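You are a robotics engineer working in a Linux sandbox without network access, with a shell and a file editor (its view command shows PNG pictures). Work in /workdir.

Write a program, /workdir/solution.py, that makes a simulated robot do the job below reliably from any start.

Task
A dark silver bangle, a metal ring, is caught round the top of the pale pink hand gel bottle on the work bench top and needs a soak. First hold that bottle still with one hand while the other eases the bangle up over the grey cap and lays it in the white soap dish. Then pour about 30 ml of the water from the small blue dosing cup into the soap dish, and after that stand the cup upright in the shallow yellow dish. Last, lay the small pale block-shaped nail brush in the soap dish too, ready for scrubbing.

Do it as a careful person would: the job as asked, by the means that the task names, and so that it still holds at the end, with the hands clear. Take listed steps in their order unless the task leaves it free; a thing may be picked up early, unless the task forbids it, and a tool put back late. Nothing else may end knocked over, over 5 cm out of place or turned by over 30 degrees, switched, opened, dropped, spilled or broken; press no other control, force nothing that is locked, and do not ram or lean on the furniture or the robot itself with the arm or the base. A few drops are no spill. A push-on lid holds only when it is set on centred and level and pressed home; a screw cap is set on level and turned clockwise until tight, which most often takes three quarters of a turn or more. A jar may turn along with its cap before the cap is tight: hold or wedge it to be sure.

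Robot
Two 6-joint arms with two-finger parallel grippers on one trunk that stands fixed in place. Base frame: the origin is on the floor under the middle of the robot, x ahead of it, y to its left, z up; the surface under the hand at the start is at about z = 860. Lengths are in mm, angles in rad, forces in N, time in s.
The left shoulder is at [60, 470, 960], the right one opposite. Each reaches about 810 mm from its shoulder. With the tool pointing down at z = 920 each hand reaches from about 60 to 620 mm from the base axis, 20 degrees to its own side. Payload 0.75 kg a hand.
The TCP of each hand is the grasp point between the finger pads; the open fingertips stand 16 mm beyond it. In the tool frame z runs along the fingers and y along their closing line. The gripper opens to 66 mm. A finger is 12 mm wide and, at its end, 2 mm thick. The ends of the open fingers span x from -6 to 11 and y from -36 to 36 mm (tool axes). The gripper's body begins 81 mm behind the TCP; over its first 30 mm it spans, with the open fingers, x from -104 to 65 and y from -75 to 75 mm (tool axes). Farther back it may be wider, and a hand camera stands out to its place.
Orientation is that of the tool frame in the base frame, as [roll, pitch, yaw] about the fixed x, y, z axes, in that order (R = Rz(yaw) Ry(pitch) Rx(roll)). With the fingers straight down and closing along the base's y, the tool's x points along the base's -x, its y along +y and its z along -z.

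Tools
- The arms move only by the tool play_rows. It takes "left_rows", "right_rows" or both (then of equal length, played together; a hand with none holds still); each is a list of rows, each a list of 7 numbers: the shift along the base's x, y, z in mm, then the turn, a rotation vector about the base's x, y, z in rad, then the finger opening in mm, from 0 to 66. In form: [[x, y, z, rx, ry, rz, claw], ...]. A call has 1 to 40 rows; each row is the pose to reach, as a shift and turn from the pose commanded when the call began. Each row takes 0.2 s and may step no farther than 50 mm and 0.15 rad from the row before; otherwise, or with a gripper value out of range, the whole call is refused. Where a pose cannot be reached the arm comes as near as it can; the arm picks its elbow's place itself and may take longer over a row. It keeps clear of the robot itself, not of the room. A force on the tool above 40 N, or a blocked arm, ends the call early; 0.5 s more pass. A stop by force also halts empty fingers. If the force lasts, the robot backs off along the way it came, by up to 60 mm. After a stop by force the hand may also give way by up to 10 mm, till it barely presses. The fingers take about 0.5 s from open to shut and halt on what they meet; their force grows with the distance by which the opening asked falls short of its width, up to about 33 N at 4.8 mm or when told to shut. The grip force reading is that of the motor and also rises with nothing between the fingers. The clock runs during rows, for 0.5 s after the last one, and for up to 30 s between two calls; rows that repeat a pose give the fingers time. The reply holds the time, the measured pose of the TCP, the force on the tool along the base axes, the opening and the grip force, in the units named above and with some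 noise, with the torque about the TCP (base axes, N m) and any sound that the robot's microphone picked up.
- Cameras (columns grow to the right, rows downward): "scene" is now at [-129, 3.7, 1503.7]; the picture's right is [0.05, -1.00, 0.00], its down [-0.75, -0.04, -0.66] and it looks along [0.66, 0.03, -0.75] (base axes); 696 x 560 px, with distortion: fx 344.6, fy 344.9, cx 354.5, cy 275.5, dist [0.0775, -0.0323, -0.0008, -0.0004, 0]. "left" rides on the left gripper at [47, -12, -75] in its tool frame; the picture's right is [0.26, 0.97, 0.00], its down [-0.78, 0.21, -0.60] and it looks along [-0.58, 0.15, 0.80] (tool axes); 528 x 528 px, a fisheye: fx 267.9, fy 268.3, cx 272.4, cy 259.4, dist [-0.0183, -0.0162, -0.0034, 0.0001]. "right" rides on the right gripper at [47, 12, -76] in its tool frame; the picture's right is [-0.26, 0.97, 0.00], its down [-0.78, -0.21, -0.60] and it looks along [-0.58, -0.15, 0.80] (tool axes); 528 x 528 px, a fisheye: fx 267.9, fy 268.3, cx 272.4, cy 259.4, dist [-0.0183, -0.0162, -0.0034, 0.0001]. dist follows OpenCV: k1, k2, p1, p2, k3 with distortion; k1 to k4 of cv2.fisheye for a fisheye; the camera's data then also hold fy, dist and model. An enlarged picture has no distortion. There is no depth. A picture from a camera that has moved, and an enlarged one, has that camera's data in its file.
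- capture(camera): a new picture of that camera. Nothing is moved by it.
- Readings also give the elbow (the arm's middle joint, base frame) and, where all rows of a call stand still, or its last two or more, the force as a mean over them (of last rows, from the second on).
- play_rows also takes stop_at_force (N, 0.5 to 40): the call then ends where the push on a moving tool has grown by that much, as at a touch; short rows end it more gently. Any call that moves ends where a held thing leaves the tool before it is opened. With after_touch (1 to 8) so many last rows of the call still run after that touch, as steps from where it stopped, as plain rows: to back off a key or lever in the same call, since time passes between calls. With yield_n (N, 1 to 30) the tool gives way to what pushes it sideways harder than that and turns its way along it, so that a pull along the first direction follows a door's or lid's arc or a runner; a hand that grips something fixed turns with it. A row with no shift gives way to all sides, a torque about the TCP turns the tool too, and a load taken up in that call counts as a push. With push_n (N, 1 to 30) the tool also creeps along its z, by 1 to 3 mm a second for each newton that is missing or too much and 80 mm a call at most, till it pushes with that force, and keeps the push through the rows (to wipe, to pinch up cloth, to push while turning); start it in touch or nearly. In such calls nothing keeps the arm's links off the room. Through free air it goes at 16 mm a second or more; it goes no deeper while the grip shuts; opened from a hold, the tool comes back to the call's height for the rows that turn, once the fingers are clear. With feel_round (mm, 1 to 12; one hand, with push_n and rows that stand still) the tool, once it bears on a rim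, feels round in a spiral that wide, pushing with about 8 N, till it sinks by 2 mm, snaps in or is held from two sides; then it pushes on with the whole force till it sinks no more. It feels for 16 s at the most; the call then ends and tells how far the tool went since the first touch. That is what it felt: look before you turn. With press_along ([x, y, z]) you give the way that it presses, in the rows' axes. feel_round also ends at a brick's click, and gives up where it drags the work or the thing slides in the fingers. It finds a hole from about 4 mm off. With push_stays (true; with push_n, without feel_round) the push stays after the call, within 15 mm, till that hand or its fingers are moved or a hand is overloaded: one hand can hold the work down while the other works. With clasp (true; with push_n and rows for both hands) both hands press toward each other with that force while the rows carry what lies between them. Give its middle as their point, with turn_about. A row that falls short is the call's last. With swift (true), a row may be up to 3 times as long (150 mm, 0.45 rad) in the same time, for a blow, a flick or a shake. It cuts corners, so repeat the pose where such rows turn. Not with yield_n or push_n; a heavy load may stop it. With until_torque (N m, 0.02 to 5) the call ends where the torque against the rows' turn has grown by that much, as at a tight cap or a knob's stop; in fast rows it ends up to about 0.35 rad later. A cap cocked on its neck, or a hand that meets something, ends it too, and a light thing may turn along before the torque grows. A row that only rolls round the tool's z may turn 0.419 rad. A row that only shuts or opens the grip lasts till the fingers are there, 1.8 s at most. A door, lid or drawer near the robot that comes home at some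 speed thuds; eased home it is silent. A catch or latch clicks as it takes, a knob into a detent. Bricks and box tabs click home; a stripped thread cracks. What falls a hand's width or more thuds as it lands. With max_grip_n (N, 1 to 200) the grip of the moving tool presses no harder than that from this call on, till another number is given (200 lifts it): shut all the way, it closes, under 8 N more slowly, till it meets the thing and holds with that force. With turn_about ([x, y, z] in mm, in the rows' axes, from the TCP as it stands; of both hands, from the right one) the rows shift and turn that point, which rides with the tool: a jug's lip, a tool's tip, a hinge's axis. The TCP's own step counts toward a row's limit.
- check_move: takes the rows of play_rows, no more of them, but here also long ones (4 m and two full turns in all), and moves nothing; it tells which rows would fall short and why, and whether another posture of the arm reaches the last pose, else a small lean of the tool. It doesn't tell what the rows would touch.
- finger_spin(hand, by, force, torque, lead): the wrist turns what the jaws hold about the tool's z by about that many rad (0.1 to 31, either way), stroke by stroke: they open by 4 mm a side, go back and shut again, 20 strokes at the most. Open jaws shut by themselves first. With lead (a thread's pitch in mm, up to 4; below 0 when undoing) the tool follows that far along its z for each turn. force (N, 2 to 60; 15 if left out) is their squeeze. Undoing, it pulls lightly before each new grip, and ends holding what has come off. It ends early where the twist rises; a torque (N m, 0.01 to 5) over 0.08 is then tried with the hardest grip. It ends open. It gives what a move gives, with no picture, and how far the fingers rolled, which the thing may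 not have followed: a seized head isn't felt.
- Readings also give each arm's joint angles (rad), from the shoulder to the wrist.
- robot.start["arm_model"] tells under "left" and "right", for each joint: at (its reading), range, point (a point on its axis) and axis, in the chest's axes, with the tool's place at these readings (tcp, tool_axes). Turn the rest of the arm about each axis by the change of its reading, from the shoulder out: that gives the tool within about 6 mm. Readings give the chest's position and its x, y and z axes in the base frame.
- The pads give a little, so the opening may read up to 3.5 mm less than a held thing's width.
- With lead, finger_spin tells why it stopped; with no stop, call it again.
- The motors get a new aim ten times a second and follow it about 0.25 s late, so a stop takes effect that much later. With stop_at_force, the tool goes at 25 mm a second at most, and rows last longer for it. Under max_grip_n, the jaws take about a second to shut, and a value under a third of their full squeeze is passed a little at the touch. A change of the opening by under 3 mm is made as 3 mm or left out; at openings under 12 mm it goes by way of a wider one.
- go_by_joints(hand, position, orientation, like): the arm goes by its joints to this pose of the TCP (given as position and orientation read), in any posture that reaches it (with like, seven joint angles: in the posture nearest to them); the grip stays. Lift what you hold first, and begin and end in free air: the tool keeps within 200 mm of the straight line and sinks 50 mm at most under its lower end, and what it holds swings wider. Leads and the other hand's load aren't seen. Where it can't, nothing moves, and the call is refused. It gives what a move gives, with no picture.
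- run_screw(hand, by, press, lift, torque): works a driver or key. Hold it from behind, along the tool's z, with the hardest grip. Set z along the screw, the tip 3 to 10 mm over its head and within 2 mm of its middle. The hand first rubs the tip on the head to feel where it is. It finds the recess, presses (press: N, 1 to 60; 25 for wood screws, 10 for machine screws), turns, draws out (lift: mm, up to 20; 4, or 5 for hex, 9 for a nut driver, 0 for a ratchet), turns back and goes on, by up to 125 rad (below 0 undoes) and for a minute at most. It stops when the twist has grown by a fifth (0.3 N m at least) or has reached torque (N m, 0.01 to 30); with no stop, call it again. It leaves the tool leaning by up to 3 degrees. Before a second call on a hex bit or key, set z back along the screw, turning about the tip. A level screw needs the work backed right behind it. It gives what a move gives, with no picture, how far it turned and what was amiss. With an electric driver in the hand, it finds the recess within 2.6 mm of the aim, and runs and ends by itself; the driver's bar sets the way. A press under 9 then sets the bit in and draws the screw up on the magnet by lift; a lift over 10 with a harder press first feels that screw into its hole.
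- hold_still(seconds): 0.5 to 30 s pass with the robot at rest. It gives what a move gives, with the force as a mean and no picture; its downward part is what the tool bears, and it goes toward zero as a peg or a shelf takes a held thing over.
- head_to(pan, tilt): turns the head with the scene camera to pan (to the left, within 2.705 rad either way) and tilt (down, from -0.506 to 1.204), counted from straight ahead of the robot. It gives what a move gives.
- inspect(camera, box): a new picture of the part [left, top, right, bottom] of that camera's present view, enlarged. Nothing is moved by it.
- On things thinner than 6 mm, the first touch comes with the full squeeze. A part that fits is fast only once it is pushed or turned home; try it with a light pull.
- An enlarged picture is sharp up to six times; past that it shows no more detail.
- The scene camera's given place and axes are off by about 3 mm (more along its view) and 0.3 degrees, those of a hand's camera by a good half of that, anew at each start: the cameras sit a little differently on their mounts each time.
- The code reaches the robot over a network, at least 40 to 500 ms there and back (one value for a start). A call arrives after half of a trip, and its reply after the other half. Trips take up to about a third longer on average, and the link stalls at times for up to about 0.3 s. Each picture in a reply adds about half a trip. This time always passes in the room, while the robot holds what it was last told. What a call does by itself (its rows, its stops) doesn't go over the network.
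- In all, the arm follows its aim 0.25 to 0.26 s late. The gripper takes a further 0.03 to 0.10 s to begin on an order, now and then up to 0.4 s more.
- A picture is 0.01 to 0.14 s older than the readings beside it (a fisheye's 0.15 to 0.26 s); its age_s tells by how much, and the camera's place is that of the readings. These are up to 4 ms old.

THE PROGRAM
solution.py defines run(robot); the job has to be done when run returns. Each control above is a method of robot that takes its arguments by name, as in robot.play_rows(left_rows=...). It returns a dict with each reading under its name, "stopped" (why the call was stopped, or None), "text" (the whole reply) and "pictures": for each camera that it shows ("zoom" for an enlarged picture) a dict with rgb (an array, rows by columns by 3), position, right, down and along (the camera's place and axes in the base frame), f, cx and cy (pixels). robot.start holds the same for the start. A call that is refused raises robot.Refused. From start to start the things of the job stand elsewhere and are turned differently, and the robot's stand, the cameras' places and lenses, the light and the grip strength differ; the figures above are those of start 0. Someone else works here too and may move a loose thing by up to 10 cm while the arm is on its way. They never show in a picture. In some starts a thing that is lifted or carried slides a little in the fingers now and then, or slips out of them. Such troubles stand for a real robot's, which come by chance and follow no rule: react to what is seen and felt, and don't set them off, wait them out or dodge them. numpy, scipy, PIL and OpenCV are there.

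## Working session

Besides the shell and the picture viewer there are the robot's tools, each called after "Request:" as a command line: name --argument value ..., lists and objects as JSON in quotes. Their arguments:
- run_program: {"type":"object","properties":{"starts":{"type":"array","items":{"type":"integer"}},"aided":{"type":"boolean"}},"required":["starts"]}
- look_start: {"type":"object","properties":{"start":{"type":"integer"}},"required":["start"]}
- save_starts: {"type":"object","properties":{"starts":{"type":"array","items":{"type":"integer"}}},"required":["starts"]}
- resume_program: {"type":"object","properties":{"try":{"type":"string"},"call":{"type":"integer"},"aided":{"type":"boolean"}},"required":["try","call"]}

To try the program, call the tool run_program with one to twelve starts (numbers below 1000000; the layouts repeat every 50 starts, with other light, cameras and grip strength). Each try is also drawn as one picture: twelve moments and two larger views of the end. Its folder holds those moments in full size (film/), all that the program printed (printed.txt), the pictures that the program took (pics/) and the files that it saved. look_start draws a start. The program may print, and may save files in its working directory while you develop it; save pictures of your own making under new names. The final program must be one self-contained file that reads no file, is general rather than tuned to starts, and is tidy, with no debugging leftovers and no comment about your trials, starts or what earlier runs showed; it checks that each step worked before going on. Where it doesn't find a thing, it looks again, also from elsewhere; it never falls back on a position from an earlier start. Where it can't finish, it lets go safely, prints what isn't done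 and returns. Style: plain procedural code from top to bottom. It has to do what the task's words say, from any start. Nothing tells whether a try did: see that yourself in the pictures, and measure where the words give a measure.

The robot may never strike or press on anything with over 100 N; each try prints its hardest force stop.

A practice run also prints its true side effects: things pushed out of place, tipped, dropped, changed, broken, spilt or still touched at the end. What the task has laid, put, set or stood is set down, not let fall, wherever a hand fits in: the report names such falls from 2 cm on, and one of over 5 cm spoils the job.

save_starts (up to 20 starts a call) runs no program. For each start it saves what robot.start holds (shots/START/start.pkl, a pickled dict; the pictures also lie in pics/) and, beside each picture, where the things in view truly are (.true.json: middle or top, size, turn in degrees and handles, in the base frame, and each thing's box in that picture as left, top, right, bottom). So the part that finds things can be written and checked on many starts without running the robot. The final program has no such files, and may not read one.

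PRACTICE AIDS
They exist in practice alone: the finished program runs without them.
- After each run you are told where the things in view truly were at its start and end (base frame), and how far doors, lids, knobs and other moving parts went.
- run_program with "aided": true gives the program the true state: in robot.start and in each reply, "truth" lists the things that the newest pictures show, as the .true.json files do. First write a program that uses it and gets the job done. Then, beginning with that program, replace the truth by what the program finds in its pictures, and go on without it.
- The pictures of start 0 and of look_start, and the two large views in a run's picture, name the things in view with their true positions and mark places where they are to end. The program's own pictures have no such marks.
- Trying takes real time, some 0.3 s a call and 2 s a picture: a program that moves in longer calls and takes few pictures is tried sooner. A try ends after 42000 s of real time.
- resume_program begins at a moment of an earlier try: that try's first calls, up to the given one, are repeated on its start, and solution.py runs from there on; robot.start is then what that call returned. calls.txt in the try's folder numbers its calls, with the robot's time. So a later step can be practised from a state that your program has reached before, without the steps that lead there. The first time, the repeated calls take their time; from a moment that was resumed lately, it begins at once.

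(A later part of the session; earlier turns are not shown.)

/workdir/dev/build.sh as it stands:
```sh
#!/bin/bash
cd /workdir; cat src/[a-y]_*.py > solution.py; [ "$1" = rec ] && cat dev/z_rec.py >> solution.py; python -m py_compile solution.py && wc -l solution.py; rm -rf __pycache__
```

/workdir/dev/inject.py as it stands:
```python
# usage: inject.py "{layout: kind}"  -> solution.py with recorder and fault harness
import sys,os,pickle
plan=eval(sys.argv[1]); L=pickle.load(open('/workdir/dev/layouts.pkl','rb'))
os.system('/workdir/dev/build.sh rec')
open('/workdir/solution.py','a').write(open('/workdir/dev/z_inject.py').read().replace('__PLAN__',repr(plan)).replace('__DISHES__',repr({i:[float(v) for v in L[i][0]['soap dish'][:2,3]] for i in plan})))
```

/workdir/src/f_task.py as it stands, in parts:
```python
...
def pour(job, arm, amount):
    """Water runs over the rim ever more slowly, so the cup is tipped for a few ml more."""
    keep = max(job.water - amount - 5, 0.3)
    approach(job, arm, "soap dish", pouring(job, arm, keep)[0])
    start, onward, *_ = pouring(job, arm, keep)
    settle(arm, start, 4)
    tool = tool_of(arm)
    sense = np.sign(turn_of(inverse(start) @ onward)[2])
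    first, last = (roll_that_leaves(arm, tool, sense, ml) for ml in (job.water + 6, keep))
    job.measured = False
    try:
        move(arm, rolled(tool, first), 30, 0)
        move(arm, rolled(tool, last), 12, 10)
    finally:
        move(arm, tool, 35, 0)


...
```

```bash
cd /workdir; sed -i 's/job.water - amount - 5, 0.3/job.water - amount - 4, 0.3/' src/f_task.py; cat dev/z_inject.py; grep -h -E 'PRINT|INJECT' runs/013_start2{02,05,07,12,26,27,29}/log.txt | cut -c1-140 | head -50
```

```text
# ======================= development fault harness (not part of the final program)
_DISHES = __DISHES__
_PLAN = __PLAN__
def _inject():
    g = globals(); o = {k: g[k] for k in ('move', 'run', 'seen_from_head', 'look')}; S = SimpleNamespace(kind=None, done=False)
    def _drop(arm):
        S.done = True; _note('INJECT drop', arm.load, 'at', tool_of(arm)[:3, 3] - BENCH * UP)
        for w in (arm.width + 18, arm.width + 18, 0): arm.robot.play_rows(**{arm.side + '_rows': [[0, 0, 0, 0, 0, 0, float(min(w, 66))]]})
        play(arm, [np.zeros(6)])
    def _move(arm, goal, speed=30.0, rest=1):
        if S.kind[0] == 'drop' and not S.done and arm.load == S.kind[1] and _phase().endswith(S.kind[2]):
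            o['move'](arm, between(tool_of(arm), goal, S.kind[3]), speed, 0); _drop(arm)
        o['move'](arm, goal, speed, rest)
    def _seen_from_head(job, scene, name):
        if S.kind[0] == 'blind' and name in S.kind[1] and name not in job.lifted: return None
        return o['seen_from_head'](job, scene, name)
    def _look(job, arm, name):
        if S.kind[0] == 'stuck' and arm.load == S.kind[1]: raise Setback('injected')
        o['look'](job, arm, name)
    def _run(robot):
        c = [t['centre'] for t in robot.start['truth'] if t['name'] == 'soap dish' and 'centre' in t][0]
        S.kind = _PLAN[min(_PLAN, key=lambda i: np.hypot(*np.subtract(_DISHES[i], c[:2])))]; print('INJECT', S.kind); o['run'](robot)
    g.update(move=_move, run=_run, seen_from_head=_seen_from_head, look=_look)
_inject()
  0.0 #0 PRINT INJECT ('drop', 'bangle', 'lay_in_soap_dish/rise', 0.05)
 60.8 #30 INJECT drop bangle at [ 419.2 -169.8  155.5]
 66.0 #34 PRINT Setback: the bangle has slipped out of the fingers
103.7 #57 PRINT Setback: the bangle is not found
308.6 #159 PRINT Done, with 31 ml poured.
  0.0 #0 PRINT INJECT ('drop', 'bangle', 'lay_in_soap_dish/travel', 0.45)
 52.9 #30 INJECT drop bangle at [357.1 -29.9 203.6]
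 58.2 #34 PRINT Setback: the bangle has slipped out of the fingers
231.9 #143 PRINT Done, with 30 ml poured.
  0.0 #0 PRINT INJECT ('drop', 'bangle', 'lay_in_soap_dish', 0.3)
 68.6 #32 INJECT drop bangle at [419.1  56.1 172.6]
 73.8 #36 PRINT Setback: the bangle has slipped out of the fingers
215.9 #105 PRINT Setback: the left hand does not see the brush where it was
291.0 #142 PRINT Done, with 30 ml poured.
  0.0 #0 PRINT INJECT ('drop', 'cup', 'stand_cup', 0.9)
162.8 #78 INJECT drop cup at [331.8 167.7  87.7]
170.8 #82 PRINT Setback: the cup has slipped out of the fingers
195.2 #98 PRINT Setback: the left hand does not see the brush where it was
266.6 #135 PRINT Done, with 29 ml poured.
  0.0 #0 PRINT INJECT ('blind', ('bottle', 'soap dish', 'yellow dish'))
147.1 #36 PRINT Setback: the soap dish is not found
295.7 #76 PRINT Setback: the soap dish is not found
343.9 #100 PRINT Setback: the bottle is not found
498.2 #138 PRINT Setback: the soap dish is not found
650.8 #176 PRINT Setback: the soap dish is not found
650.8 #176 PRINT Not done: laying the bangle in the soap dish; pouring the water; standing the cup in the yellow dish; laying the brush in t
  0.0 #0 PRINT INJECT ('stuck', 'cup')
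116.7 #64 PRINT Setback: injected
130.6 #68 PRINT Setback: injected
144.7 #72 PRINT Setback: injected
159.0 #76 PRINT Setback: injected
173.3 #80 PRINT Setback: injected
193.4 #86 PRINT Not done: pouring the water; standing the cup in the yellow dish; laying the brush in the soap dish
  0.0 #0 PRINT INJECT ('stuck', 'bangle')
 54.8 #29 PRINT Setback: injected
 65.6 #34 PRINT Setback: injected
 76.8 #39 PRINT Setback: injected
 88.5 #44 PRINT Setback: injected
100.2 #49 PRINT Setback: injected
129.7 #60 PRINT Not done: laying the bangle in the soap dish; pouring the water; standing the cup in the yellow dish; laying the brush in th
```

```bash
cd /workdir; python dev/inject.py "{0:('drop','bangle','lay_in_soap_dish/rise',0.05),2:('drop','bangle','ease_off_bottle',0.5),5:('drop','bangle','ease_off_bottle',0.85),7:('drop','brush','take_brush',0.9),9:('drop','brush','lay_in_soap_dish/rise',0.6),10:('drop','brush','lay_in_soap_dish/travel',0.6),11:('drop','cup','take_cup',0.3),12:('blind',('soap dish',)),20:('blind',('bottle','yellow dish')),26:('blind',('brush','cup')),27:('stuck','cup'),29:('stuck','brush')}"; python -m py_compile solution.py; rm -rf __pycache__
```

```text
1590 solution.py
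```

Request:
run_program --starts '[400,402,405,407,409,410,411,412,420,426,427,429]' --aided true

```text
start 400: the program ran to its end; ended at 335 s after 160 calls; force stops 0; side effects: none; picture: runs/021_start400/film.png
truly, at the start (base frame, mm): hand gel bottle middle [440.0, -150.0, 926.0], turned 90.0 degrees; silver bangle middle [440.0, -150.0, 955.0], turned 90.0 degrees; soap dish top [391.0, 39.0, 865.0], turned -10.0 degrees; dosing cup middle [464.0, 169.0, 888.0], turned -3.0 degrees; soap dish middle [391.0, 39.0, 883.0], turned -10.0 degrees; coin dish top [331.0, 188.0, 863.0], turned -151.0 degrees; nail brush middle [325.0, -62.0, 866.0], turned -158.0 degrees; hand gel bottle cap middle [440.0, -150.0, 988.0], turned 90.0 degrees; coin dish middle [331.0, 188.0, 870.0], turned -151.0 degrees; folded glasses middle [560.0, 290.0, 881.0], turned -98.0 degrees; measuring jug middle [600.0, 100.0, 932.0], turned -170.0 degrees; rechargeable battery middle [550.0, -170.0, 885.0], turned 90.0 degrees; rechargeable battery middle [570.0, -120.0, 885.0], turned 90.0 degrees; rechargeable battery middle [570.0, -220.0, 885.0], turned 90.0 degrees; rechargeable battery middle [550.0, -270.0, 885.0], turned 90.0 degrees; gum shield middle [663.0, 206.0, 867.0], turned 110.0 degrees
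truly, at the end (base frame, mm): hand gel bottle middle [442.0, -148.0, 927.0], turned 90.0 degrees; silver bangle middle [390.0, 37.0, 872.0], turned 168.0 degrees; soap dish top [391.0, 37.0, 865.0], turned -12.0 degrees; dosing cup middle [329.0, 187.0, 892.0], turned -1.0 degrees; soap dish middle [391.0, 37.0, 883.0], turned -12.0 degrees; coin dish top [331.0, 188.0, 863.0], turned -151.0 degrees; nail brush middle [387.0, 36.0, 877.0], turned -155.0 degrees; alarm test button middle [603.0, -412.0, 937.0], slid to -0.0 (shut 0.0, open 3.0); refill pot middle [580.0, -560.0, 900.0], turned 90.0 degrees; hand gel bottle cap middle [442.0, -148.0, 989.0], turned 90.0 degrees; alarm battery cover middle [657.0, -489.0, 965.0], turned to 165.0 degrees (shut 0.0, open 165.0); carbon monoxide alarm middle [601.0, -431.0, 899.0], turned -100.0 degrees; coin dish middle [331.0, 188.0, 870.0], turned -151.0 degrees; travel pot middle [560.0, -645.0, 892.0], turned 90.0 degrees; folded glasses middle [560.0, 290.0, 881.0], turned -98.0 degrees; rechargeable battery middle [570.0, -320.0, 885.0], turned 90.0 degrees
truly, parts that move: alarm battery cover turns from 0 (shut) to 165 (open) degrees: 165 at the start, 165 to 165 on the way, 165 at the end; alarm test button slides from 0 (shut) to 3 (open) mm: -0 at the start, -0 to -0 on the way, -0 at the end; dental drawer slides from 0 (shut) to 350 (open) mm: 0 at the start, 0 to 0 on the way, 0 at the end; tester contact slides from 0 (shut) to 2 (open) mm: -0 at the start, -0 to -0 on the way, -0 at the end; ultrasonic start button slides from 0 (shut) to 3 (open) mm: -0 at the start, -0 to -0 on the way, -0 at the end; alarm battery contact slides from 0 (shut) to 2 (open) mm: -0 at the start, -0 to -0 on the way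, -0 at the end
0 INJECT ('drop', 'bangle', 'lay_in_soap_dish/rise', 0.05)
72 Setback: the bangle has slipped out of the fingers
260 Setback: the right hand does not see the brush where it was
330 Done, with 31 ml poured.

start 402: the program ran to its end; ended at 297 s after 144 calls; force stops 0; side effects: none; picture: runs/021_start402/film.png
truly, at the start (base frame, mm): hand gel bottle middle [440.0, -200.0, 926.0], turned 90.0 degrees; silver bangle middle [440.0, -200.0, 955.0], turned 90.0 degrees; soap dish top [444.0, 87.0, 865.0], turned 88.0 degrees; dosing cup middle [329.0, 177.0, 888.0], turned -158.0 degrees; soap dish middle [444.0, 87.0, 883.0], turned 88.0 degrees; coin dish top [291.0, 14.0, 863.0], turned 135.0 degrees; nail brush middle [326.0, -247.0, 866.0], turned -92.0 degrees; hand gel bottle cap middle [440.0, -200.0, 988.0], turned 90.0 degrees; coin dish middle [291.0, 14.0, 870.0], turned 135.0 degrees; rechargeable battery middle [550.0, -220.0, 885.0], turned 90.0 degrees; rechargeable battery middle [570.0, -170.0, 885.0], turned 90.0 degrees; rechargeable battery middle [570.0, -270.0, 885.0], turned 90.0 degrees; rechargeable battery middle [550.0, -320.0, 885.0], turned 90.0 degrees; measuring jug middle [600.0, 50.0, 932.0], turned -170.0 degrees; folded glasses middle [560.0, 240.0, 881.0], turned -98.0 degrees; rechargeable battery middle [570.0, -370.0, 885.0], turned 90.0 degrees
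truly, at the end (base frame, mm): hand gel bottle middle [443.0, -199.0, 927.0], turned 90.0 degrees; soap dish top [443.0, 87.0, 865.0], turned 88.0 degrees; dosing cup middle [289.0, 13.0, 892.0], turned -173.0 degrees; soap dish middle [443.0, 87.0, 883.0], turned 88.0 degrees; coin dish top [291.0, 14.0, 863.0], turned 135.0 degrees; nail brush middle [441.0, 86.0, 877.0], turned -98.0 degrees; hand gel bottle cap middle [443.0, -199.0, 989.0], turned 90.0 degrees; alarm test button middle [603.0, -462.0, 937.0], slid to -0.0 (shut 0.0, open 3.0); rechargeable battery middle [570.0, -370.0, 885.0], turned 90.0 degrees; carbon monoxide alarm middle [601.0, -481.0, 899.0], turned -100.0 degrees; rechargeable battery middle [550.0, -320.0, 885.0], turned 90.0 degrees; refill pot middle [580.0, -610.0, 900.0], turned 90.0 degrees; alarm battery cover middle [657.0, -539.0, 965.0], turned to 165.0 degrees (shut 0.0, open 165.0); travel pot middle [560.0, -695.0, 892.0], turned 90.0 degrees; rechargeable battery middle [570.0, -270.0, 885.0], turned 90.0 degrees; folded glasses middle [560.0, 240.0, 881.0], turned -98.0 degrees
truly, parts that move: alarm test button slides from 0 (shut) to 3 (open) mm: -0 at the start, -0 to -0 on the way, -0 at the end; alarm battery cover turns from 0 (shut) to 165 (open) degrees: 165 at the start, 165 to 165 on the way, 165 at the end; dental drawer slides from 0 (shut) to 350 (open) mm: 0 at the start, 0 to 0 on the way, 0 at the end; tester contact slides from 0 (shut) to 2 (open) mm: -0 at the start, -0 to -0 on the way, -0 at the end; pegs drawer slides from 0 (shut) to 350 (open) mm: 0 at the start, 0 to 0 on the way, 0 at the end; ultrasonic start button slides from 0 (shut) to 3 (open) mm: -0 at the start, -0 to -0 on the way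, -0 at the end
0 INJECT ('drop', 'bangle', 'ease_off_bottle', 0.5)
67 Setback: the bangle has slipped out of the fingers
292 Done, with 31 ml poured.

start 405: the program ran to its end; ended at 289 s after 138 calls; force stops 0; side effects: none; picture: runs/021_start405/film.png
truly, at the start (base frame, mm): hand gel bottle middle [440.0, -150.0, 926.0], turned 90.0 degrees; silver bangle middle [440.0, -150.0, 955.0], turned 90.0 degrees; soap dish top [360.0, 39.0, 865.0], turned -158.0 degrees; dosing cup middle [456.0, 210.0, 888.0], turned 76.0 degrees; soap dish middle [360.0, 39.0, 883.0], turned -158.0 degrees; coin dish top [341.0, 206.0, 863.0], turned 34.0 degrees; nail brush middle [348.0, -109.0, 866.0], turned 83.0 degrees; hand gel bottle cap middle [440.0, -150.0, 988.0], turned 90.0 degrees; coin dish middle [341.0, 206.0, 870.0], turned 34.0 degrees; measuring jug middle [600.0, 100.0, 932.0], turned -170.0 degrees; rechargeable battery middle [570.0, -120.0, 885.0], turned 90.0 degrees; rechargeable battery middle [570.0, -220.0, 885.0], turned 90.0 degrees; rechargeable battery middle [550.0, -270.0, 885.0], turned 90.0 degrees; folded glasses middle [560.0, 290.0, 881.0], turned -98.0 degrees; rechargeable battery middle [570.0, -320.0, 885.0], turned 90.0 degrees
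truly, at the end (base frame, mm): hand gel bottle middle [444.0, -150.0, 927.0], turned 90.0 degrees; silver bangle middle [360.0, 39.0, 872.0], turned 145.0 degrees; soap dish top [360.0, 39.0, 865.0], turned -158.0 degrees; dosing cup middle [340.0, 208.0, 892.0], turned 74.0 degrees; soap dish middle [360.0, 39.0, 883.0], turned -158.0 degrees; coin dish top [341.0, 206.0, 863.0], turned 34.0 degrees; nail brush middle [358.0, 40.0, 883.0], turned 78.0 degrees; alarm test button middle [603.0, -412.0, 937.0], slid to -0.0 (shut 0.0, open 3.0); refill pot middle [580.0, -560.0, 900.0], turned 90.0 degrees; hand gel bottle cap middle [444.0, -150.0, 989.0], turned 90.0 degrees; coin dish middle [341.0, 206.0, 870.0], turned 34.0 degrees; alarm battery cover middle [657.0, -489.0, 965.0], turned to 165.0 degrees (shut 0.0, open 165.0); carbon monoxide alarm middle [601.0, -431.0, 899.0], turned -100.0 degrees; travel pot middle [560.0, -645.0, 892.0], turned 90.0 degrees; rechargeable battery middle [570.0, -320.0, 885.0], turned 90.0 degrees; folded glasses middle [560.0, 290.0, 881.0], turned -98.0 degrees
truly, parts that move: alarm test button slides from 0 (shut) to 3 (open) mm: -0 at the start, -0 to -0 on the way, -0 at the end; alarm battery cover turns from 0 (shut) to 165 (open) degrees: 165 at the start, 165 to 165 on the way, 165 at the end; tester probe arm turns from 0 (shut) to 105 (open) degrees: 100 at the start, 100 to 100 on the way, 100 at the end; dental drawer slides from 0 (shut) to 350 (open) mm: 0 at the start, 0 to 0 on the way, 0 at the end; tester contact slides from 0 (shut) to 2 (open) mm: -0 at the start, -0 to -0 on the way, -0 at the end; ultrasonic start button slides from 0 (shut) to 3 (open) mm: -0 at the start, -0 to -0 on the way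, -0 at the end; pegs drawer slides from 0 (shut) to 350 (open) mm: 0 at the start, 0 to 0 on the way, 0 at the end; ultrasonic cleaner lid turns from 0 (shut) to 105 (open) degrees: -0 at the start, -0 to -0 on the way, -0 at the end
0 INJECT ('drop', 'bangle', 'ease_off_bottle', 0.85)
71 Setback: the bangle has slipped out of the fingers
286 Done, with 31 ml poured.

start 407: the program ran to its end; ended at 329 s after 158 calls; force stops 0; side effects: none; picture: runs/021_start407/film.png
truly, at the start (base frame, mm): hand gel bottle middle [440.0, -150.0, 926.0], turned 90.0 degrees; silver bangle middle [440.0, -150.0, 955.0], turned 90.0 degrees; soap dish top [440.0, 20.0, 865.0], turned 90.0 degrees; dosing cup middle [428.0, 256.0, 888.0], turned 141.0 degrees; soap dish middle [440.0, 20.0, 883.0], turned 90.0 degrees; coin dish top [306.0, 191.0, 863.0], turned 18.0 degrees; nail brush middle [279.0, -91.0, 866.0], turned 157.0 degrees; hand gel bottle cap middle [440.0, -150.0, 988.0], turned 90.0 degrees; coin dish middle [306.0, 191.0, 870.0], turned 18.0 degrees; rechargeable battery middle [550.0, -170.0, 885.0], turned 90.0 degrees; rechargeable battery middle [570.0, -120.0, 885.0], turned 90.0 degrees; measuring jug middle [600.0, 100.0, 932.0], turned -170.0 degrees; rechargeable battery middle [570.0, -220.0, 885.0], turned 90.0 degrees; rechargeable battery middle [550.0, -270.0, 885.0], turned 90.0 degrees; folded glasses middle [560.0, 290.0, 881.0], turned -98.0 degrees; rechargeable battery middle [570.0, -320.0, 885.0], turned 90.0 degrees
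truly, at the end (base frame, mm): hand gel bottle middle [442.0, -149.0, 927.0], turned 90.0 degrees; soap dish top [437.0, 21.0, 865.0], turned 92.0 degrees; dosing cup middle [306.0, 191.0, 892.0], turned 113.0 degrees; soap dish middle [437.0, 21.0, 883.0], turned 92.0 degrees; coin dish top [306.0, 191.0, 863.0], turned 18.0 degrees; nail brush middle [442.0, 25.0, 883.0], turned 129.0 degrees; alarm test button middle [603.0, -412.0, 937.0], slid to -0.0 (shut 0.0, open 3.0); refill pot middle [580.0, -560.0, 900.0], turned 90.0 degrees; hand gel bottle cap middle [442.0, -149.0, 989.0], turned 90.0 degrees; carbon monoxide alarm middle [602.0, -430.0, 899.0], turned -100.0 degrees; alarm battery cover middle [657.0, -488.0, 965.0], turned to 165.0 degrees (shut 0.0, open 165.0); coin dish middle [306.0, 191.0, 870.0], turned 18.0 degrees; travel pot middle [560.0, -645.0, 892.0], turned 90.0 degrees; rechargeable battery middle [570.0, -320.0, 885.0], turned 90.0 degrees; folded glasses middle [560.0, 290.0, 881.0], turned -98.0 degrees; rechargeable battery middle [550.0, -270.0, 885.0], turned 90.0 degrees
truly, parts that move: alarm test button slides from 0 (shut) to 3 (open) mm: -0 at the start, -0 to -0 on the way, -0 at the end; alarm battery cover turns from 0 (shut) to 165 (open) degrees: 165 at the start, 165 to 165 on the way, 165 at the end; tester contact slides from 0 (shut) to 2 (open) mm: -0 at the start, -0 to -0 on the way, -0 at the end; dental drawer slides from 0 (shut) to 350 (open) mm: 0 at the start, 0 to 0 on the way, 0 at the end; pegs drawer slides from 0 (shut) to 350 (open) mm: 0 at the start, 0 to 0 on the way, 0 at the end; ultrasonic start button slides from 0 (shut) to 3 (open) mm: -0 at the start, -0 to -0 on the way, -0 at the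 end
0 INJECT ('drop', 'brush', 'take_brush', 0.9)
222 Setback: the brush has slipped out of the fingers
259 Setback: the left hand does not see the brush where it was
326 Done, with 32 ml poured.

start 409: the program ran to its end; ended at 287 s after 143 calls; force stops 0; side effects: none; picture: runs/021_start409/film.png
truly, at the start (base frame, mm): hand gel bottle middle [440.0, -200.0, 926.0], turned 90.0 degrees; silver bangle middle [440.0, -200.0, 955.0], turned 90.0 degrees; soap dish top [424.0, -61.0, 865.0], turned -95.0 degrees; dosing cup middle [431.0, 178.0, 888.0], turned 113.0 degrees; soap dish middle [424.0, -61.0, 883.0], turned -95.0 degrees; coin dish top [321.0, 123.0, 863.0], turned 16.0 degrees; nail brush middle [310.0, -103.0, 866.0], turned -34.0 degrees; hand gel bottle cap middle [440.0, -200.0, 988.0], turned 90.0 degrees; coin dish middle [321.0, 123.0, 870.0], turned 16.0 degrees; rechargeable battery middle [550.0, -220.0, 885.0], turned 90.0 degrees; rechargeable battery middle [570.0, -170.0, 885.0], turned 90.0 degrees; measuring jug middle [600.0, 50.0, 932.0], turned -170.0 degrees; folded glasses middle [560.0, 240.0, 881.0], turned -98.0 degrees; rechargeable battery middle [570.0, -270.0, 885.0], turned 90.0 degrees; rechargeable battery middle [550.0, -320.0, 885.0], turned 90.0 degrees
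truly, at the end (base frame, mm): hand gel bottle middle [442.0, -199.0, 927.0], turned 90.0 degrees; silver bangle middle [424.0, -62.0, 872.0], turned 74.0 degrees; soap dish top [424.0, -61.0, 865.0], turned -95.0 degrees; dosing cup middle [322.0, 123.0, 892.0], turned 100.0 degrees; soap dish middle [424.0, -61.0, 883.0], turned -95.0 degrees; coin dish top [321.0, 123.0, 863.0], turned 16.0 degrees; nail brush middle [423.0, -63.0, 883.0], turned -26.0 degrees; hand gel bottle cap middle [442.0, -199.0, 989.0], turned 90.0 degrees; alarm test button middle [603.0, -462.0, 937.0], slid to -0.0 (shut 0.0, open 3.0); rechargeable battery middle [570.0, -370.0, 885.0], turned 90.0 degrees; carbon monoxide alarm middle [601.0, -481.0, 899.0], turned -100.0 degrees; refill pot middle [580.0, -610.0, 900.0], turned 90.0 degrees; rechargeable battery middle [550.0, -320.0, 885.0], turned 90.0 degrees; alarm battery cover middle [657.0, -539.0, 965.0], turned to 165.0 degrees (shut 0.0, open 165.0); travel pot middle [560.0, -695.0, 892.0], turned 90.0 degrees; rechargeable battery middle [570.0, -270.0, 885.0], turned 90.0 degrees
truly, parts that move: alarm test button slides from 0 (shut) to 3 (open) mm: -0 at the start, -0 to -0 on the way, -0 at the end; alarm battery cover turns from 0 (shut) to 165 (open) degrees: 165 at the start, 165 to 165 on the way, 165 at the end; dental drawer slides from 0 (shut) to 350 (open) mm: 0 at the start, 0 to 0 on the way, 0 at the end; alarm battery contact slides from 0 (shut) to 2 (open) mm: -0 at the start, -0 to -0 on the way, -0 at the end; ultrasonic start button slides from 0 (shut) to 3 (open) mm: -0 at the start, -0 to -0 on the way, -0 at the end; pegs drawer slides from 0 (shut) to 350 (open) mm: 0 at the start, 0 to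 0 on the way, 0 at the end; tester probe arm turns from 0 (shut) to 105 (open) degrees: 100 at the start, 100 to 100 on the way, 100 at the end
0 INJECT ('drop', 'brush', 'lay_in_soap_dish/rise', 0.6)
225 Setback: the brush has slipped out of the fingers
285 Done, with 32 ml poured.

start 410: the program ran to its end; ended at 994 s after 306 calls; force stops 0; side effects: flosspick on the floor; flosspick was dropped, not set down; something was spilt; picture: runs/021_start410/film.png
truly, at the start (base frame, mm): hand gel bottle middle [490.0, -100.0, 926.0], turned 90.0 degrees; silver bangle middle [490.0, -100.0, 955.0], turned 90.0 degrees; soap dish top [461.0, 65.0, 865.0], turned -2.0 degrees; dosing cup middle [509.0, 310.0, 888.0], turned 44.0 degrees; soap dish middle [461.0, 65.0, 883.0], turned -2.0 degrees; coin dish top [344.0, 238.0, 863.0], turned -180.0 degrees; nail brush middle [334.0, -137.0, 866.0], turned -106.0 degrees; coin dish middle [344.0, 238.0, 870.0], turned -180.0 degrees; soda cup middle [620.0, -690.0, 900.0], turned 90.0 degrees; travel pot middle [610.0, -595.0, 892.0], turned 90.0 degrees; hand gel bottle cap middle [490.0, -100.0, 988.0], turned 90.0 degrees; refill pot middle [630.0, -510.0, 900.0], turned 90.0 degrees; kitchen scale middle [655.0, -870.0, 869.0], turned 0.0 degrees; measuring jug middle [650.0, 150.0, 932.0], turned -170.0 degrees; folded glasses middle [610.0, 340.0, 881.0], turned -98.0 degrees
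truly, at the end (base frame, mm): hand gel bottle middle [492.0, -98.0, 927.0], turned 90.0 degrees; soap dish top [461.0, 65.0, 865.0], turned -2.0 degrees; dosing cup middle [344.0, 239.0, 892.0], turned 11.0 degrees; soap dish middle [461.0, 65.0, 883.0], turned -2.0 degrees; coin dish top [344.0, 238.0, 863.0], turned -180.0 degrees; nail brush middle [113.0, 484.0, 6.0], turned 128.0 degrees; coin dish middle [344.0, 238.0, 870.0], turned -180.0 degrees; folded glasses middle [610.0, 340.0, 881.0], turned -98.0 degrees; refill pot middle [630.0, -510.0, 900.0], turned 90.0 degrees; alarm test button middle [653.0, -362.0, 937.0], slid to -0.0 (shut 0.0, open 3.0)
truly, parts that move: alarm test button slides from 0 (shut) to 3 (open) mm: -0 at the start, -0 to -0 on the way, -0 at the end; alarm battery cover turns from 0 (shut) to 165 (open) degrees: 165 at the start, 165 to 165 on the way, 165 at the end; tester probe arm turns from 0 (shut) to 105 (open) degrees: 100 at the start, 100 to 100 on the way, 100 at the end; dental drawer slides from 0 (shut) to 350 (open) mm: 0 at the start, 0 to 0 on the way, 0 at the end; ultrasonic start button slides from 0 (shut) to 3 (open) mm: -0 at the start, -0 to -0 on the way, -0 at the end; pegs drawer slides from 0 (shut) to 350 (open) mm: 0 at the start, 0 to 0 on the way, 0 at the end; ultrasonic cleaner lid turns from 0 (shut) to 105 (open) degrees: -0 at the start, -0 to -0 on the way, -0 at the end; plasters drawer slides from 0 (shut) to 350 (open) mm: 0 at the start, 0 to 0 on the way, 0 at the end
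0 INJECT ('drop', 'brush', 'lay_in_soap_dish/travel', 0.6)
258 Setback: too little water has come out of the cup
397 Setback: too little water has come out of the cup
524 Setback: the brush has slipped out of the fingers
635 Setback: the right hand has not got hold of the brush
746 Setback: the right hand does not see the brush where it was
864 Setback: the right hand has not got hold of the brush
988 Setback: the right hand has not got hold of the brush
994 Not done: laying the brush in the soap dish

start 411: the program ran to its end; ended at 264 s after 121 calls; force stops 0; side effects: none; picture: runs/021_start411/film.png
truly, at the start (base frame, mm): hand gel bottle middle [390.0, -150.0, 926.0], turned 90.0 degrees; silver bangle middle [390.0, -150.0, 955.0], turned 90.0 degrees; soap dish top [368.0, -18.0, 865.0], turned -158.0 degrees; dosing cup middle [337.0, 224.0, 888.0], turned -3.0 degrees; soap dish middle [368.0, -18.0, 883.0], turned -158.0 degrees; coin dish top [275.0, 132.0, 863.0], turned -5.0 degrees; nail brush middle [258.0, -46.0, 866.0], turned 58.0 degrees; hand gel bottle cap middle [390.0, -150.0, 988.0], turned 90.0 degrees; coin dish middle [275.0, 132.0, 870.0], turned -5.0 degrees; rechargeable battery middle [500.0, -170.0, 885.0], turned 90.0 degrees; rechargeable battery middle [500.0, -270.0, 885.0], turned 90.0 degrees; rechargeable battery middle [520.0, -120.0, 885.0], turned 90.0 degrees; rechargeable battery middle [520.0, -220.0, 885.0], turned 90.0 degrees; measuring jug middle [550.0, 100.0, 932.0], turned -170.0 degrees; rechargeable battery middle [520.0, -320.0, 885.0], turned 90.0 degrees; folded glasses middle [510.0, 290.0, 881.0], turned -98.0 degrees
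truly, at the end (base frame, mm): hand gel bottle middle [393.0, -149.0, 927.0], turned 89.0 degrees; silver bangle middle [369.0, -17.0, 872.0], turned 130.0 degrees; soap dish top [368.0, -17.0, 865.0], turned -158.0 degrees; dosing cup middle [276.0, 131.0, 892.0], turned -9.0 degrees; soap dish middle [368.0, -17.0, 883.0], turned -158.0 degrees; coin dish top [275.0, 132.0, 863.0], turned -5.0 degrees; nail brush middle [370.0, -22.0, 878.0], turned 69.0 degrees; alarm test button middle [553.0, -412.0, 937.0], slid to -0.0 (shut 0.0, open 3.0); refill pot middle [530.0, -560.0, 900.0], turned 90.0 degrees; alarm battery cover middle [607.0, -489.0, 965.0], turned to 165.0 degrees (shut 0.0, open 165.0); carbon monoxide alarm middle [551.0, -431.0, 899.0], turned -100.0 degrees; travel pot middle [510.0, -645.0, 892.0], turned 90.0 degrees; hand gel bottle cap middle [393.0, -149.0, 989.0], turned 89.0 degrees; rechargeable battery middle [520.0, -320.0, 885.0], turned 90.0 degrees; folded glasses middle [510.0, 290.0, 881.0], turned -98.0 degrees; rechargeable battery middle [500.0, -270.0, 885.0], turned 90.0 degrees
truly, parts that move: alarm test button slides from 0 (shut) to 3 (open) mm: -0 at the start, -0 to -0 on the way, -0 at the end; alarm battery cover turns from 0 (shut) to 165 (open) degrees: 165 at the start, 165 to 165 on the way, 165 at the end; dental drawer slides from 0 (shut) to 350 (open) mm: 0 at the start, 0 to 0 on the way, 0 at the end; pegs drawer slides from 0 (shut) to 350 (open) mm: 0 at the start, 0 to 0 on the way, 0 at the end; ultrasonic start button slides from 0 (shut) to 3 (open) mm: -0 at the start, -0 to -0 on the way, -0 at the end
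0 INJECT ('drop', 'cup', 'take_cup', 0.3)
261 Done, with 33 ml poured.

start 412: the program ran to its end; ended at 443 s after 143 calls; force stops 0; side effects: none; picture: runs/021_start412/film.png
truly, at the start (base frame, mm): hand gel bottle middle [440.0, -150.0, 926.0], turned 90.0 degrees; silver bangle middle [440.0, -150.0, 955.0], turned 90.0 degrees; soap dish top [437.0, 7.0, 865.0], turned 95.0 degrees; dosing cup middle [463.0, 161.0, 888.0], turned -99.0 degrees; soap dish middle [437.0, 7.0, 883.0], turned 95.0 degrees; coin dish top [334.0, 159.0, 863.0], turned 14.0 degrees; nail brush middle [307.0, 44.0, 866.0], turned 152.0 degrees; hand gel bottle cap middle [440.0, -150.0, 988.0], turned 90.0 degrees; coin dish middle [334.0, 159.0, 870.0], turned 14.0 degrees; rechargeable battery middle [570.0, -120.0, 885.0], turned 90.0 degrees; measuring jug middle [600.0, 100.0, 932.0], turned -170.0 degrees; folded glasses middle [560.0, 290.0, 881.0], turned -98.0 degrees; rechargeable battery middle [570.0, -220.0, 885.0], turned 90.0 degrees; rechargeable battery middle [550.0, -270.0, 885.0], turned 90.0 degrees; rechargeable battery middle [570.0, -320.0, 885.0], turned 90.0 degrees
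truly, at the end (base frame, mm): hand gel bottle middle [444.0, -150.0, 927.0], turned 89.0 degrees; soap dish top [437.0, 8.0, 865.0], turned 95.0 degrees; dosing cup middle [334.0, 160.0, 892.0], turned -101.0 degrees; soap dish middle [437.0, 8.0, 883.0], turned 95.0 degrees; coin dish top [334.0, 159.0, 863.0], turned 14.0 degrees; nail brush middle [435.0, 1.0, 883.0], turned -165.0 degrees; alarm test button middle [603.0, -412.0, 937.0], slid to -0.0 (shut 0.0, open 3.0); refill pot middle [580.0, -560.0, 900.0], turned 90.0 degrees; hand gel bottle cap middle [444.0, -150.0, 989.0], turned 89.0 degrees; alarm battery cover middle [657.0, -489.0, 965.0], turned to 165.0 degrees (shut 0.0, open 165.0); carbon monoxide alarm middle [601.0, -431.0, 899.0], turned -100.0 degrees; travel pot middle [560.0, -645.0, 892.0], turned 90.0 degrees; rechargeable battery middle [570.0, -320.0, 885.0], turned 90.0 degrees; folded glasses middle [560.0, 290.0, 881.0], turned -98.0 degrees; rechargeable battery middle [550.0, -270.0, 885.0], turned 90.0 degrees; coin dish middle [334.0, 159.0, 870.0], turned 14.0 degrees
truly, parts that move: alarm test button slides from 0 (shut) to 3 (open) mm: -0 at the start, -0 to -0 on the way, -0 at the end; alarm battery cover turns from 0 (shut) to 165 (open) degrees: 165 at the start, 165 to 165 on the way, 165 at the end; dental drawer slides from 0 (shut) to 350 (open) mm: 0 at the start, 0 to 0 on the way, 0 at the end; ultrasonic start button slides from 0 (shut) to 3 (open) mm: -0 at the start, -0 to -0 on the way, -0 at the end; alarm battery contact slides from 0 (shut) to 2 (open) mm: -0 at the start, -0 to -0 on the way, -0 at the end
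0 INJECT ('blind', ('soap dish',))
443 Done, with 30 ml poured.

start 420: the program ran to its end; ended at 482 s after 195 calls; force stops 0; side effects: none; picture: runs/021_start420/film.png
truly, at the start (base frame, mm): hand gel bottle middle [440.0, -100.0, 926.0], turned 90.0 degrees; silver bangle middle [440.0, -100.0, 955.0], turned 90.0 degrees; soap dish top [426.0, 73.0, 865.0], turned -10.0 degrees; dosing cup middle [357.0, 309.0, 888.0], turned 66.0 degrees; soap dish middle [426.0, 73.0, 883.0], turned -10.0 degrees; coin dish top [440.0, 198.0, 863.0], turned -90.0 degrees; nail brush middle [261.0, -58.0, 866.0], turned -117.0 degrees; hand gel bottle cap middle [440.0, -100.0, 988.0], turned 90.0 degrees; coin dish middle [440.0, 198.0, 870.0], turned -90.0 degrees; measuring jug middle [600.0, 150.0, 932.0], turned -170.0 degrees; rechargeable battery middle [570.0, -70.0, 885.0], turned 90.0 degrees; folded glasses middle [560.0, 340.0, 881.0], turned -98.0 degrees; rechargeable battery middle [570.0, -170.0, 885.0], turned 90.0 degrees; rechargeable battery middle [550.0, -220.0, 885.0], turned 90.0 degrees; rechargeable battery middle [570.0, -270.0, 885.0], turned 90.0 degrees; gum shield middle [663.0, 256.0, 867.0], turned 110.0 degrees
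truly, at the end (base frame, mm): hand gel bottle middle [440.0, -100.0, 926.0], turned 90.0 degrees; silver bangle middle [440.0, -100.0, 955.0], turned 90.0 degrees; soap dish top [426.0, 73.0, 865.0], turned -10.0 degrees; dosing cup middle [357.0, 309.0, 888.0], turned 66.0 degrees; soap dish middle [426.0, 73.0, 883.0], turned -10.0 degrees; coin dish top [440.0, 198.0, 863.0], turned -90.0 degrees; nail brush middle [261.0, -58.0, 866.0], turned -117.0 degrees; refill pot middle [580.0, -510.0, 900.0], turned 90.0 degrees; travel pot middle [560.0, -595.0, 892.0], turned 90.0 degrees; alarm test button middle [603.0, -362.0, 937.0], slid to -0.0 (shut 0.0, open 3.0); folded glasses middle [560.0, 340.0, 881.0], turned -98.0 degrees; alarm battery cover middle [657.0, -439.0, 965.0], turned to 165.0 degrees (shut 0.0, open 165.0); carbon monoxide alarm middle [601.0, -381.0, 899.0], turned -100.0 degrees; soda cup middle [570.0, -690.0, 900.0], turned 90.0 degrees; coin dish middle [440.0, 198.0, 870.0], turned -90.0 degrees; rechargeable battery middle [570.0, -270.0, 885.0], turned 90.0 degrees
truly, parts that move: alarm battery cover turns from 0 (shut) to 165 (open) degrees: 165 at the start, 165 to 165 on the way, 165 at the end; alarm test button slides from 0 (shut) to 3 (open) mm: -0 at the start, -0 to -0 on the way, -0 at the end; ultrasonic start button slides from 0 (shut) to 3 (open) mm: -0 at the start, -0 to -0 on the way, -0 at the end; dental drawer slides from 0 (shut) to 350 (open) mm: 0 at the start, 0 to 0 on the way, 0 at the end
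0 INJECT ('blind', ('bottle', 'yellow dish'))
91 Setback: the bangle is not found
184 Setback: the bangle is not found
276 Setback: the bangle is not found
371 Setback: the bangle is not found
482 Setback: the bangle is not found
482 Not done: laying the bangle in the soap dish; pouring the water; standing the cup in the yellow dish; laying the brush in the soap dish

start 426: the program ran to its end; ended at 361 s after 158 calls; force stops 0; side effects: none; picture: runs/021_start426/film.png
truly, at the start (base frame, mm): hand gel bottle middle [490.0, -100.0, 926.0], turned 90.0 degrees; silver bangle middle [490.0, -100.0, 955.0], turned 90.0 degrees; soap dish top [483.0, 49.0, 865.0], turned -1.0 degrees; dosing cup middle [436.0, 265.0, 888.0], turned -179.0 degrees; soap dish middle [483.0, 49.0, 883.0], turned -1.0 degrees; coin dish top [367.0, 155.0, 863.0], turned -87.0 degrees; nail brush middle [339.0, -115.0, 866.0], turned -50.0 degrees; coin dish middle [367.0, 155.0, 870.0], turned -87.0 degrees; hand gel bottle cap middle [490.0, -100.0, 988.0], turned 90.0 degrees; soda cup middle [620.0, -690.0, 900.0], turned 90.0 degrees; travel pot middle [610.0, -595.0, 892.0], turned 90.0 degrees; refill pot middle [630.0, -510.0, 900.0], turned 90.0 degrees; kitchen scale middle [655.0, -870.0, 869.0], turned 0.0 degrees; measuring jug middle [650.0, 150.0, 932.0], turned -170.0 degrees
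truly, at the end (base frame, mm): hand gel bottle middle [493.0, -99.0, 927.0], turned 90.0 degrees; silver bangle middle [484.0, 52.0, 872.0], turned 129.0 degrees; soap dish top [483.0, 52.0, 865.0], turned -1.0 degrees; dosing cup middle [363.0, 156.0, 892.0], turned 121.0 degrees; soap dish middle [483.0, 52.0, 883.0], turned -1.0 degrees; coin dish top [367.0, 155.0, 863.0], turned -87.0 degrees; nail brush middle [482.0, 55.0, 877.0], turned -47.0 degrees; refill pot middle [630.0, -510.0, 900.0], turned 90.0 degrees; travel pot middle [610.0, -595.0, 892.0], turned 90.0 degrees; alarm test button middle [653.0, -362.0, 937.0], slid to -0.0 (shut 0.0, open 3.0); folded glasses middle [610.0, 340.0, 881.0], turned -98.0 degrees; alarm battery cover middle [707.0, -438.0, 965.0], turned to 165.0 degrees (shut 0.0, open 165.0); carbon monoxide alarm middle [652.0, -380.0, 899.0], turned -100.0 degrees
truly, parts that move: alarm test button slides from 0 (shut) to 3 (open) mm: -0 at the start, -0 to -0 on the way, -0 at the end; alarm battery cover turns from 0 (shut) to 165 (open) degrees: 165 at the start, 165 to 165 on the way, 165 at the end; dental drawer slides from 0 (shut) to 350 (open) mm: 0 at the start, 0 to 0 on the way, 0 at the end; tester contact slides from 0 (shut) to 2 (open) mm: -0 at the start, -0 to -0 on the way, -0 at the end; ultrasonic start button slides from 0 (shut) to 3 (open) mm: -0 at the start, -0 to -0 on the way, -0 at the end; pegs drawer slides from 0 (shut) to 350 (open) mm: 0 at the start, 0 to 0 on the way, 0 at the end
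0 INJECT ('blind', ('brush', 'cup'))
137 Setback: the cup is not found
356 Done, with 31 ml poured.

start 427: the program ran to its end; ended at 205 s after 83 calls; force stops 0; side effects: none; picture: runs/021_start427/film.png
truly, at the start (base frame, mm): hand gel bottle middle [390.0, -100.0, 926.0], turned 90.0 degrees; silver bangle middle [390.0, -100.0, 955.0], turned 90.0 degrees; soap dish top [458.0, 6.0, 865.0], turned -11.0 degrees; dosing cup middle [410.0, 304.0, 888.0], turned 57.0 degrees; soap dish middle [458.0, 6.0, 883.0], turned -11.0 degrees; coin dish top [241.0, 178.0, 863.0], turned -162.0 degrees; nail brush middle [309.0, 58.0, 866.0], turned -74.0 degrees; hand gel bottle cap middle [390.0, -100.0, 988.0], turned 90.0 degrees; coin dish middle [241.0, 178.0, 870.0], turned -162.0 degrees; rechargeable battery middle [500.0, -120.0, 885.0], turned 90.0 degrees; rechargeable battery middle [520.0, -70.0, 885.0], turned 90.0 degrees; measuring jug middle [550.0, 150.0, 932.0], turned -170.0 degrees; rechargeable battery middle [520.0, -170.0, 885.0], turned 90.0 degrees; folded glasses middle [510.0, 340.0, 881.0], turned -98.0 degrees; rechargeable battery middle [500.0, -220.0, 885.0], turned 90.0 degrees; rechargeable battery middle [520.0, -270.0, 885.0], turned 90.0 degrees
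truly, at the end (base frame, mm): hand gel bottle middle [391.0, -99.0, 927.0], turned 90.0 degrees; silver bangle middle [458.0, 5.0, 872.0], turned 85.0 degrees; soap dish top [457.0, 7.0, 865.0], turned -12.0 degrees; dosing cup middle [296.0, -92.0, 888.0], turned 43.0 degrees; soap dish middle [457.0, 7.0, 883.0], turned -12.0 degrees; coin dish top [241.0, 178.0, 863.0], turned -162.0 degrees; nail brush middle [309.0, 58.0, 866.0], turned -74.0 degrees; refill pot middle [530.0, -510.0, 900.0], turned 90.0 degrees; alarm test button middle [553.0, -362.0, 937.0], slid to -0.0 (shut 0.0, open 3.0); travel pot middle [510.0, -595.0, 892.0], turned 90.0 degrees; alarm battery cover middle [607.0, -439.0, 965.0], turned to 165.0 degrees (shut 0.0, open 165.0); alarm battery contact middle [600.0, -431.0, 949.0], slid to -0.0 (shut 0.0, open 2.0); folded glasses middle [510.0, 340.0, 881.0], turned -98.0 degrees; carbon monoxide alarm middle [551.0, -381.0, 899.0], turned -100.0 degrees; soda cup middle [520.0, -690.0, 900.0], turned 90.0 degrees; rechargeable battery middle [520.0, -270.0, 885.0], turned 90.0 degrees
truly, parts that move: alarm test button slides from 0 (shut) to 3 (open) mm: -0 at the start, -0 to -0 on the way, -0 at the end; alarm battery cover turns from 0 (shut) to 165 (open) degrees: 165 at the start, 165 to 165 on the way, 165 at the end; dental drawer slides from 0 (shut) to 350 (open) mm: 0 at the start, 0 to 0 on the way, 0 at the end; tester contact slides from 0 (shut) to 2 (open) mm: -0 at the start, -0 to -0 on the way, -0 at the end; ultrasonic start button slides from 0 (shut) to 3 (open) mm: -0 at the start, -0 to -0 on the way, -0 at the end; pegs drawer slides from 0 (shut) to 350 (open) mm: 0 at the start, 0 to 0 on the way, 0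 at the end; steriliser button slides from 0 (shut) to 3 (open) mm: -0 at the start, -0 to -0 on the way, -0 at the end; alarm battery contact slides from 0 (shut) to 2 (open) mm: -0 at the start, -0 to -0 on the way, -0 at the end
0 INJECT ('stuck', 'cup')
131 Setback: injected
144 Setback: injected
158 Setback: injected
171 Setback: injected
184 Setback: injected
205 Not done: pouring the water; standing the cup in the yellow dish; laying the brush in the soap dish

start 429: the program ran to its end; ended at 282 s after 130 calls; force stops 0; side effects: none; picture: runs/021_start429/film.png
truly, at the start (base frame, mm): hand gel bottle middle [440.0, -100.0, 926.0], turned 90.0 degrees; silver bangle middle [440.0, -100.0, 955.0], turned 90.0 degrees; soap dish top [342.0, 93.0, 865.0], turned -169.0 degrees; dosing cup middle [477.0, 276.0, 888.0], turned 158.0 degrees; soap dish middle [342.0, 93.0, 883.0], turned -169.0 degrees; coin dish top [359.0, 233.0, 863.0], turned 91.0 degrees; nail brush middle [366.0, -136.0, 866.0], turned -171.0 degrees; hand gel bottle cap middle [440.0, -100.0, 988.0], turned 90.0 degrees; coin dish middle [359.0, 233.0, 870.0], turned 91.0 degrees; rechargeable battery middle [570.0, -70.0, 885.0], turned 90.0 degrees; rechargeable battery middle [550.0, -220.0, 885.0], turned 90.0 degrees; rechargeable battery middle [570.0, -170.0, 885.0], turned 90.0 degrees; measuring jug middle [600.0, 150.0, 932.0], turned -170.0 degrees; rechargeable battery middle [570.0, -270.0, 885.0], turned 90.0 degrees; folded glasses middle [560.0, 340.0, 881.0], turned -98.0 degrees
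truly, at the end (base frame, mm): hand gel bottle middle [442.0, -99.0, 927.0], turned 90.0 degrees; silver bangle middle [344.0, 95.0, 872.0], turned 112.0 degrees; soap dish top [342.0, 93.0, 865.0], turned -169.0 degrees; dosing cup middle [359.0, 233.0, 892.0], turned 136.0 degrees; soap dish middle [342.0, 93.0, 883.0], turned -169.0 degrees; coin dish top [359.0, 233.0, 863.0], turned 91.0 degrees; nail brush middle [292.0, -20.0, 866.0], turned -161.0 degrees; refill pot middle [580.0, -510.0, 900.0], turned 90.0 degrees; coin dish middle [359.0, 233.0, 870.0], turned 91.0 degrees; alarm test button middle [603.0, -362.0, 937.0], slid to -0.0 (shut 0.0, open 3.0); travel pot middle [560.0, -595.0, 892.0], turned 90.0 degrees; folded glasses middle [560.0, 340.0, 881.0], turned -98.0 degrees; alarm battery cover middle [657.0, -438.0, 965.0], turned to 165.0 degrees (shut 0.0, open 165.0); carbon monoxide alarm middle [602.0, -380.0, 899.0], turned -100.0 degrees; soda cup middle [570.0, -690.0, 900.0], turned 90.0 degrees; rechargeable battery middle [570.0, -270.0, 885.0], turned 90.0 degrees
truly, parts that move: alarm test button slides from 0 (shut) to 3 (open) mm: -0 at the start, -0 to -0 on the way, -0 at the end; alarm battery cover turns from 0 (shut) to 165 (open) degrees: 165 at the start, 165 to 165 on the way, 165 at the end; dental drawer slides from 0 (shut) to 350 (open) mm: 0 at the start, 0 to 0 on the way, 0 at the end; ultrasonic start button slides from 0 (shut) to 3 (open) mm: -0 at the start, -0 to -0 on the way, -0 at the end; pegs drawer slides from 0 (shut) to 350 (open) mm: 0 at the start, 0 to 0 on the way, 0 at the end; ultrasonic cleaner lid turns from 0 (shut) to 105 (open) degrees: -0 at the start, -0 to -0 on the way, -0 at the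 end
0 INJECT ('stuck', 'brush')
218 Setback: injected
230 Setback: injected
242 Setback: injected
254 Setback: injected
266 Setback: injected
282 Not done: laying the brush in the soap dish
```

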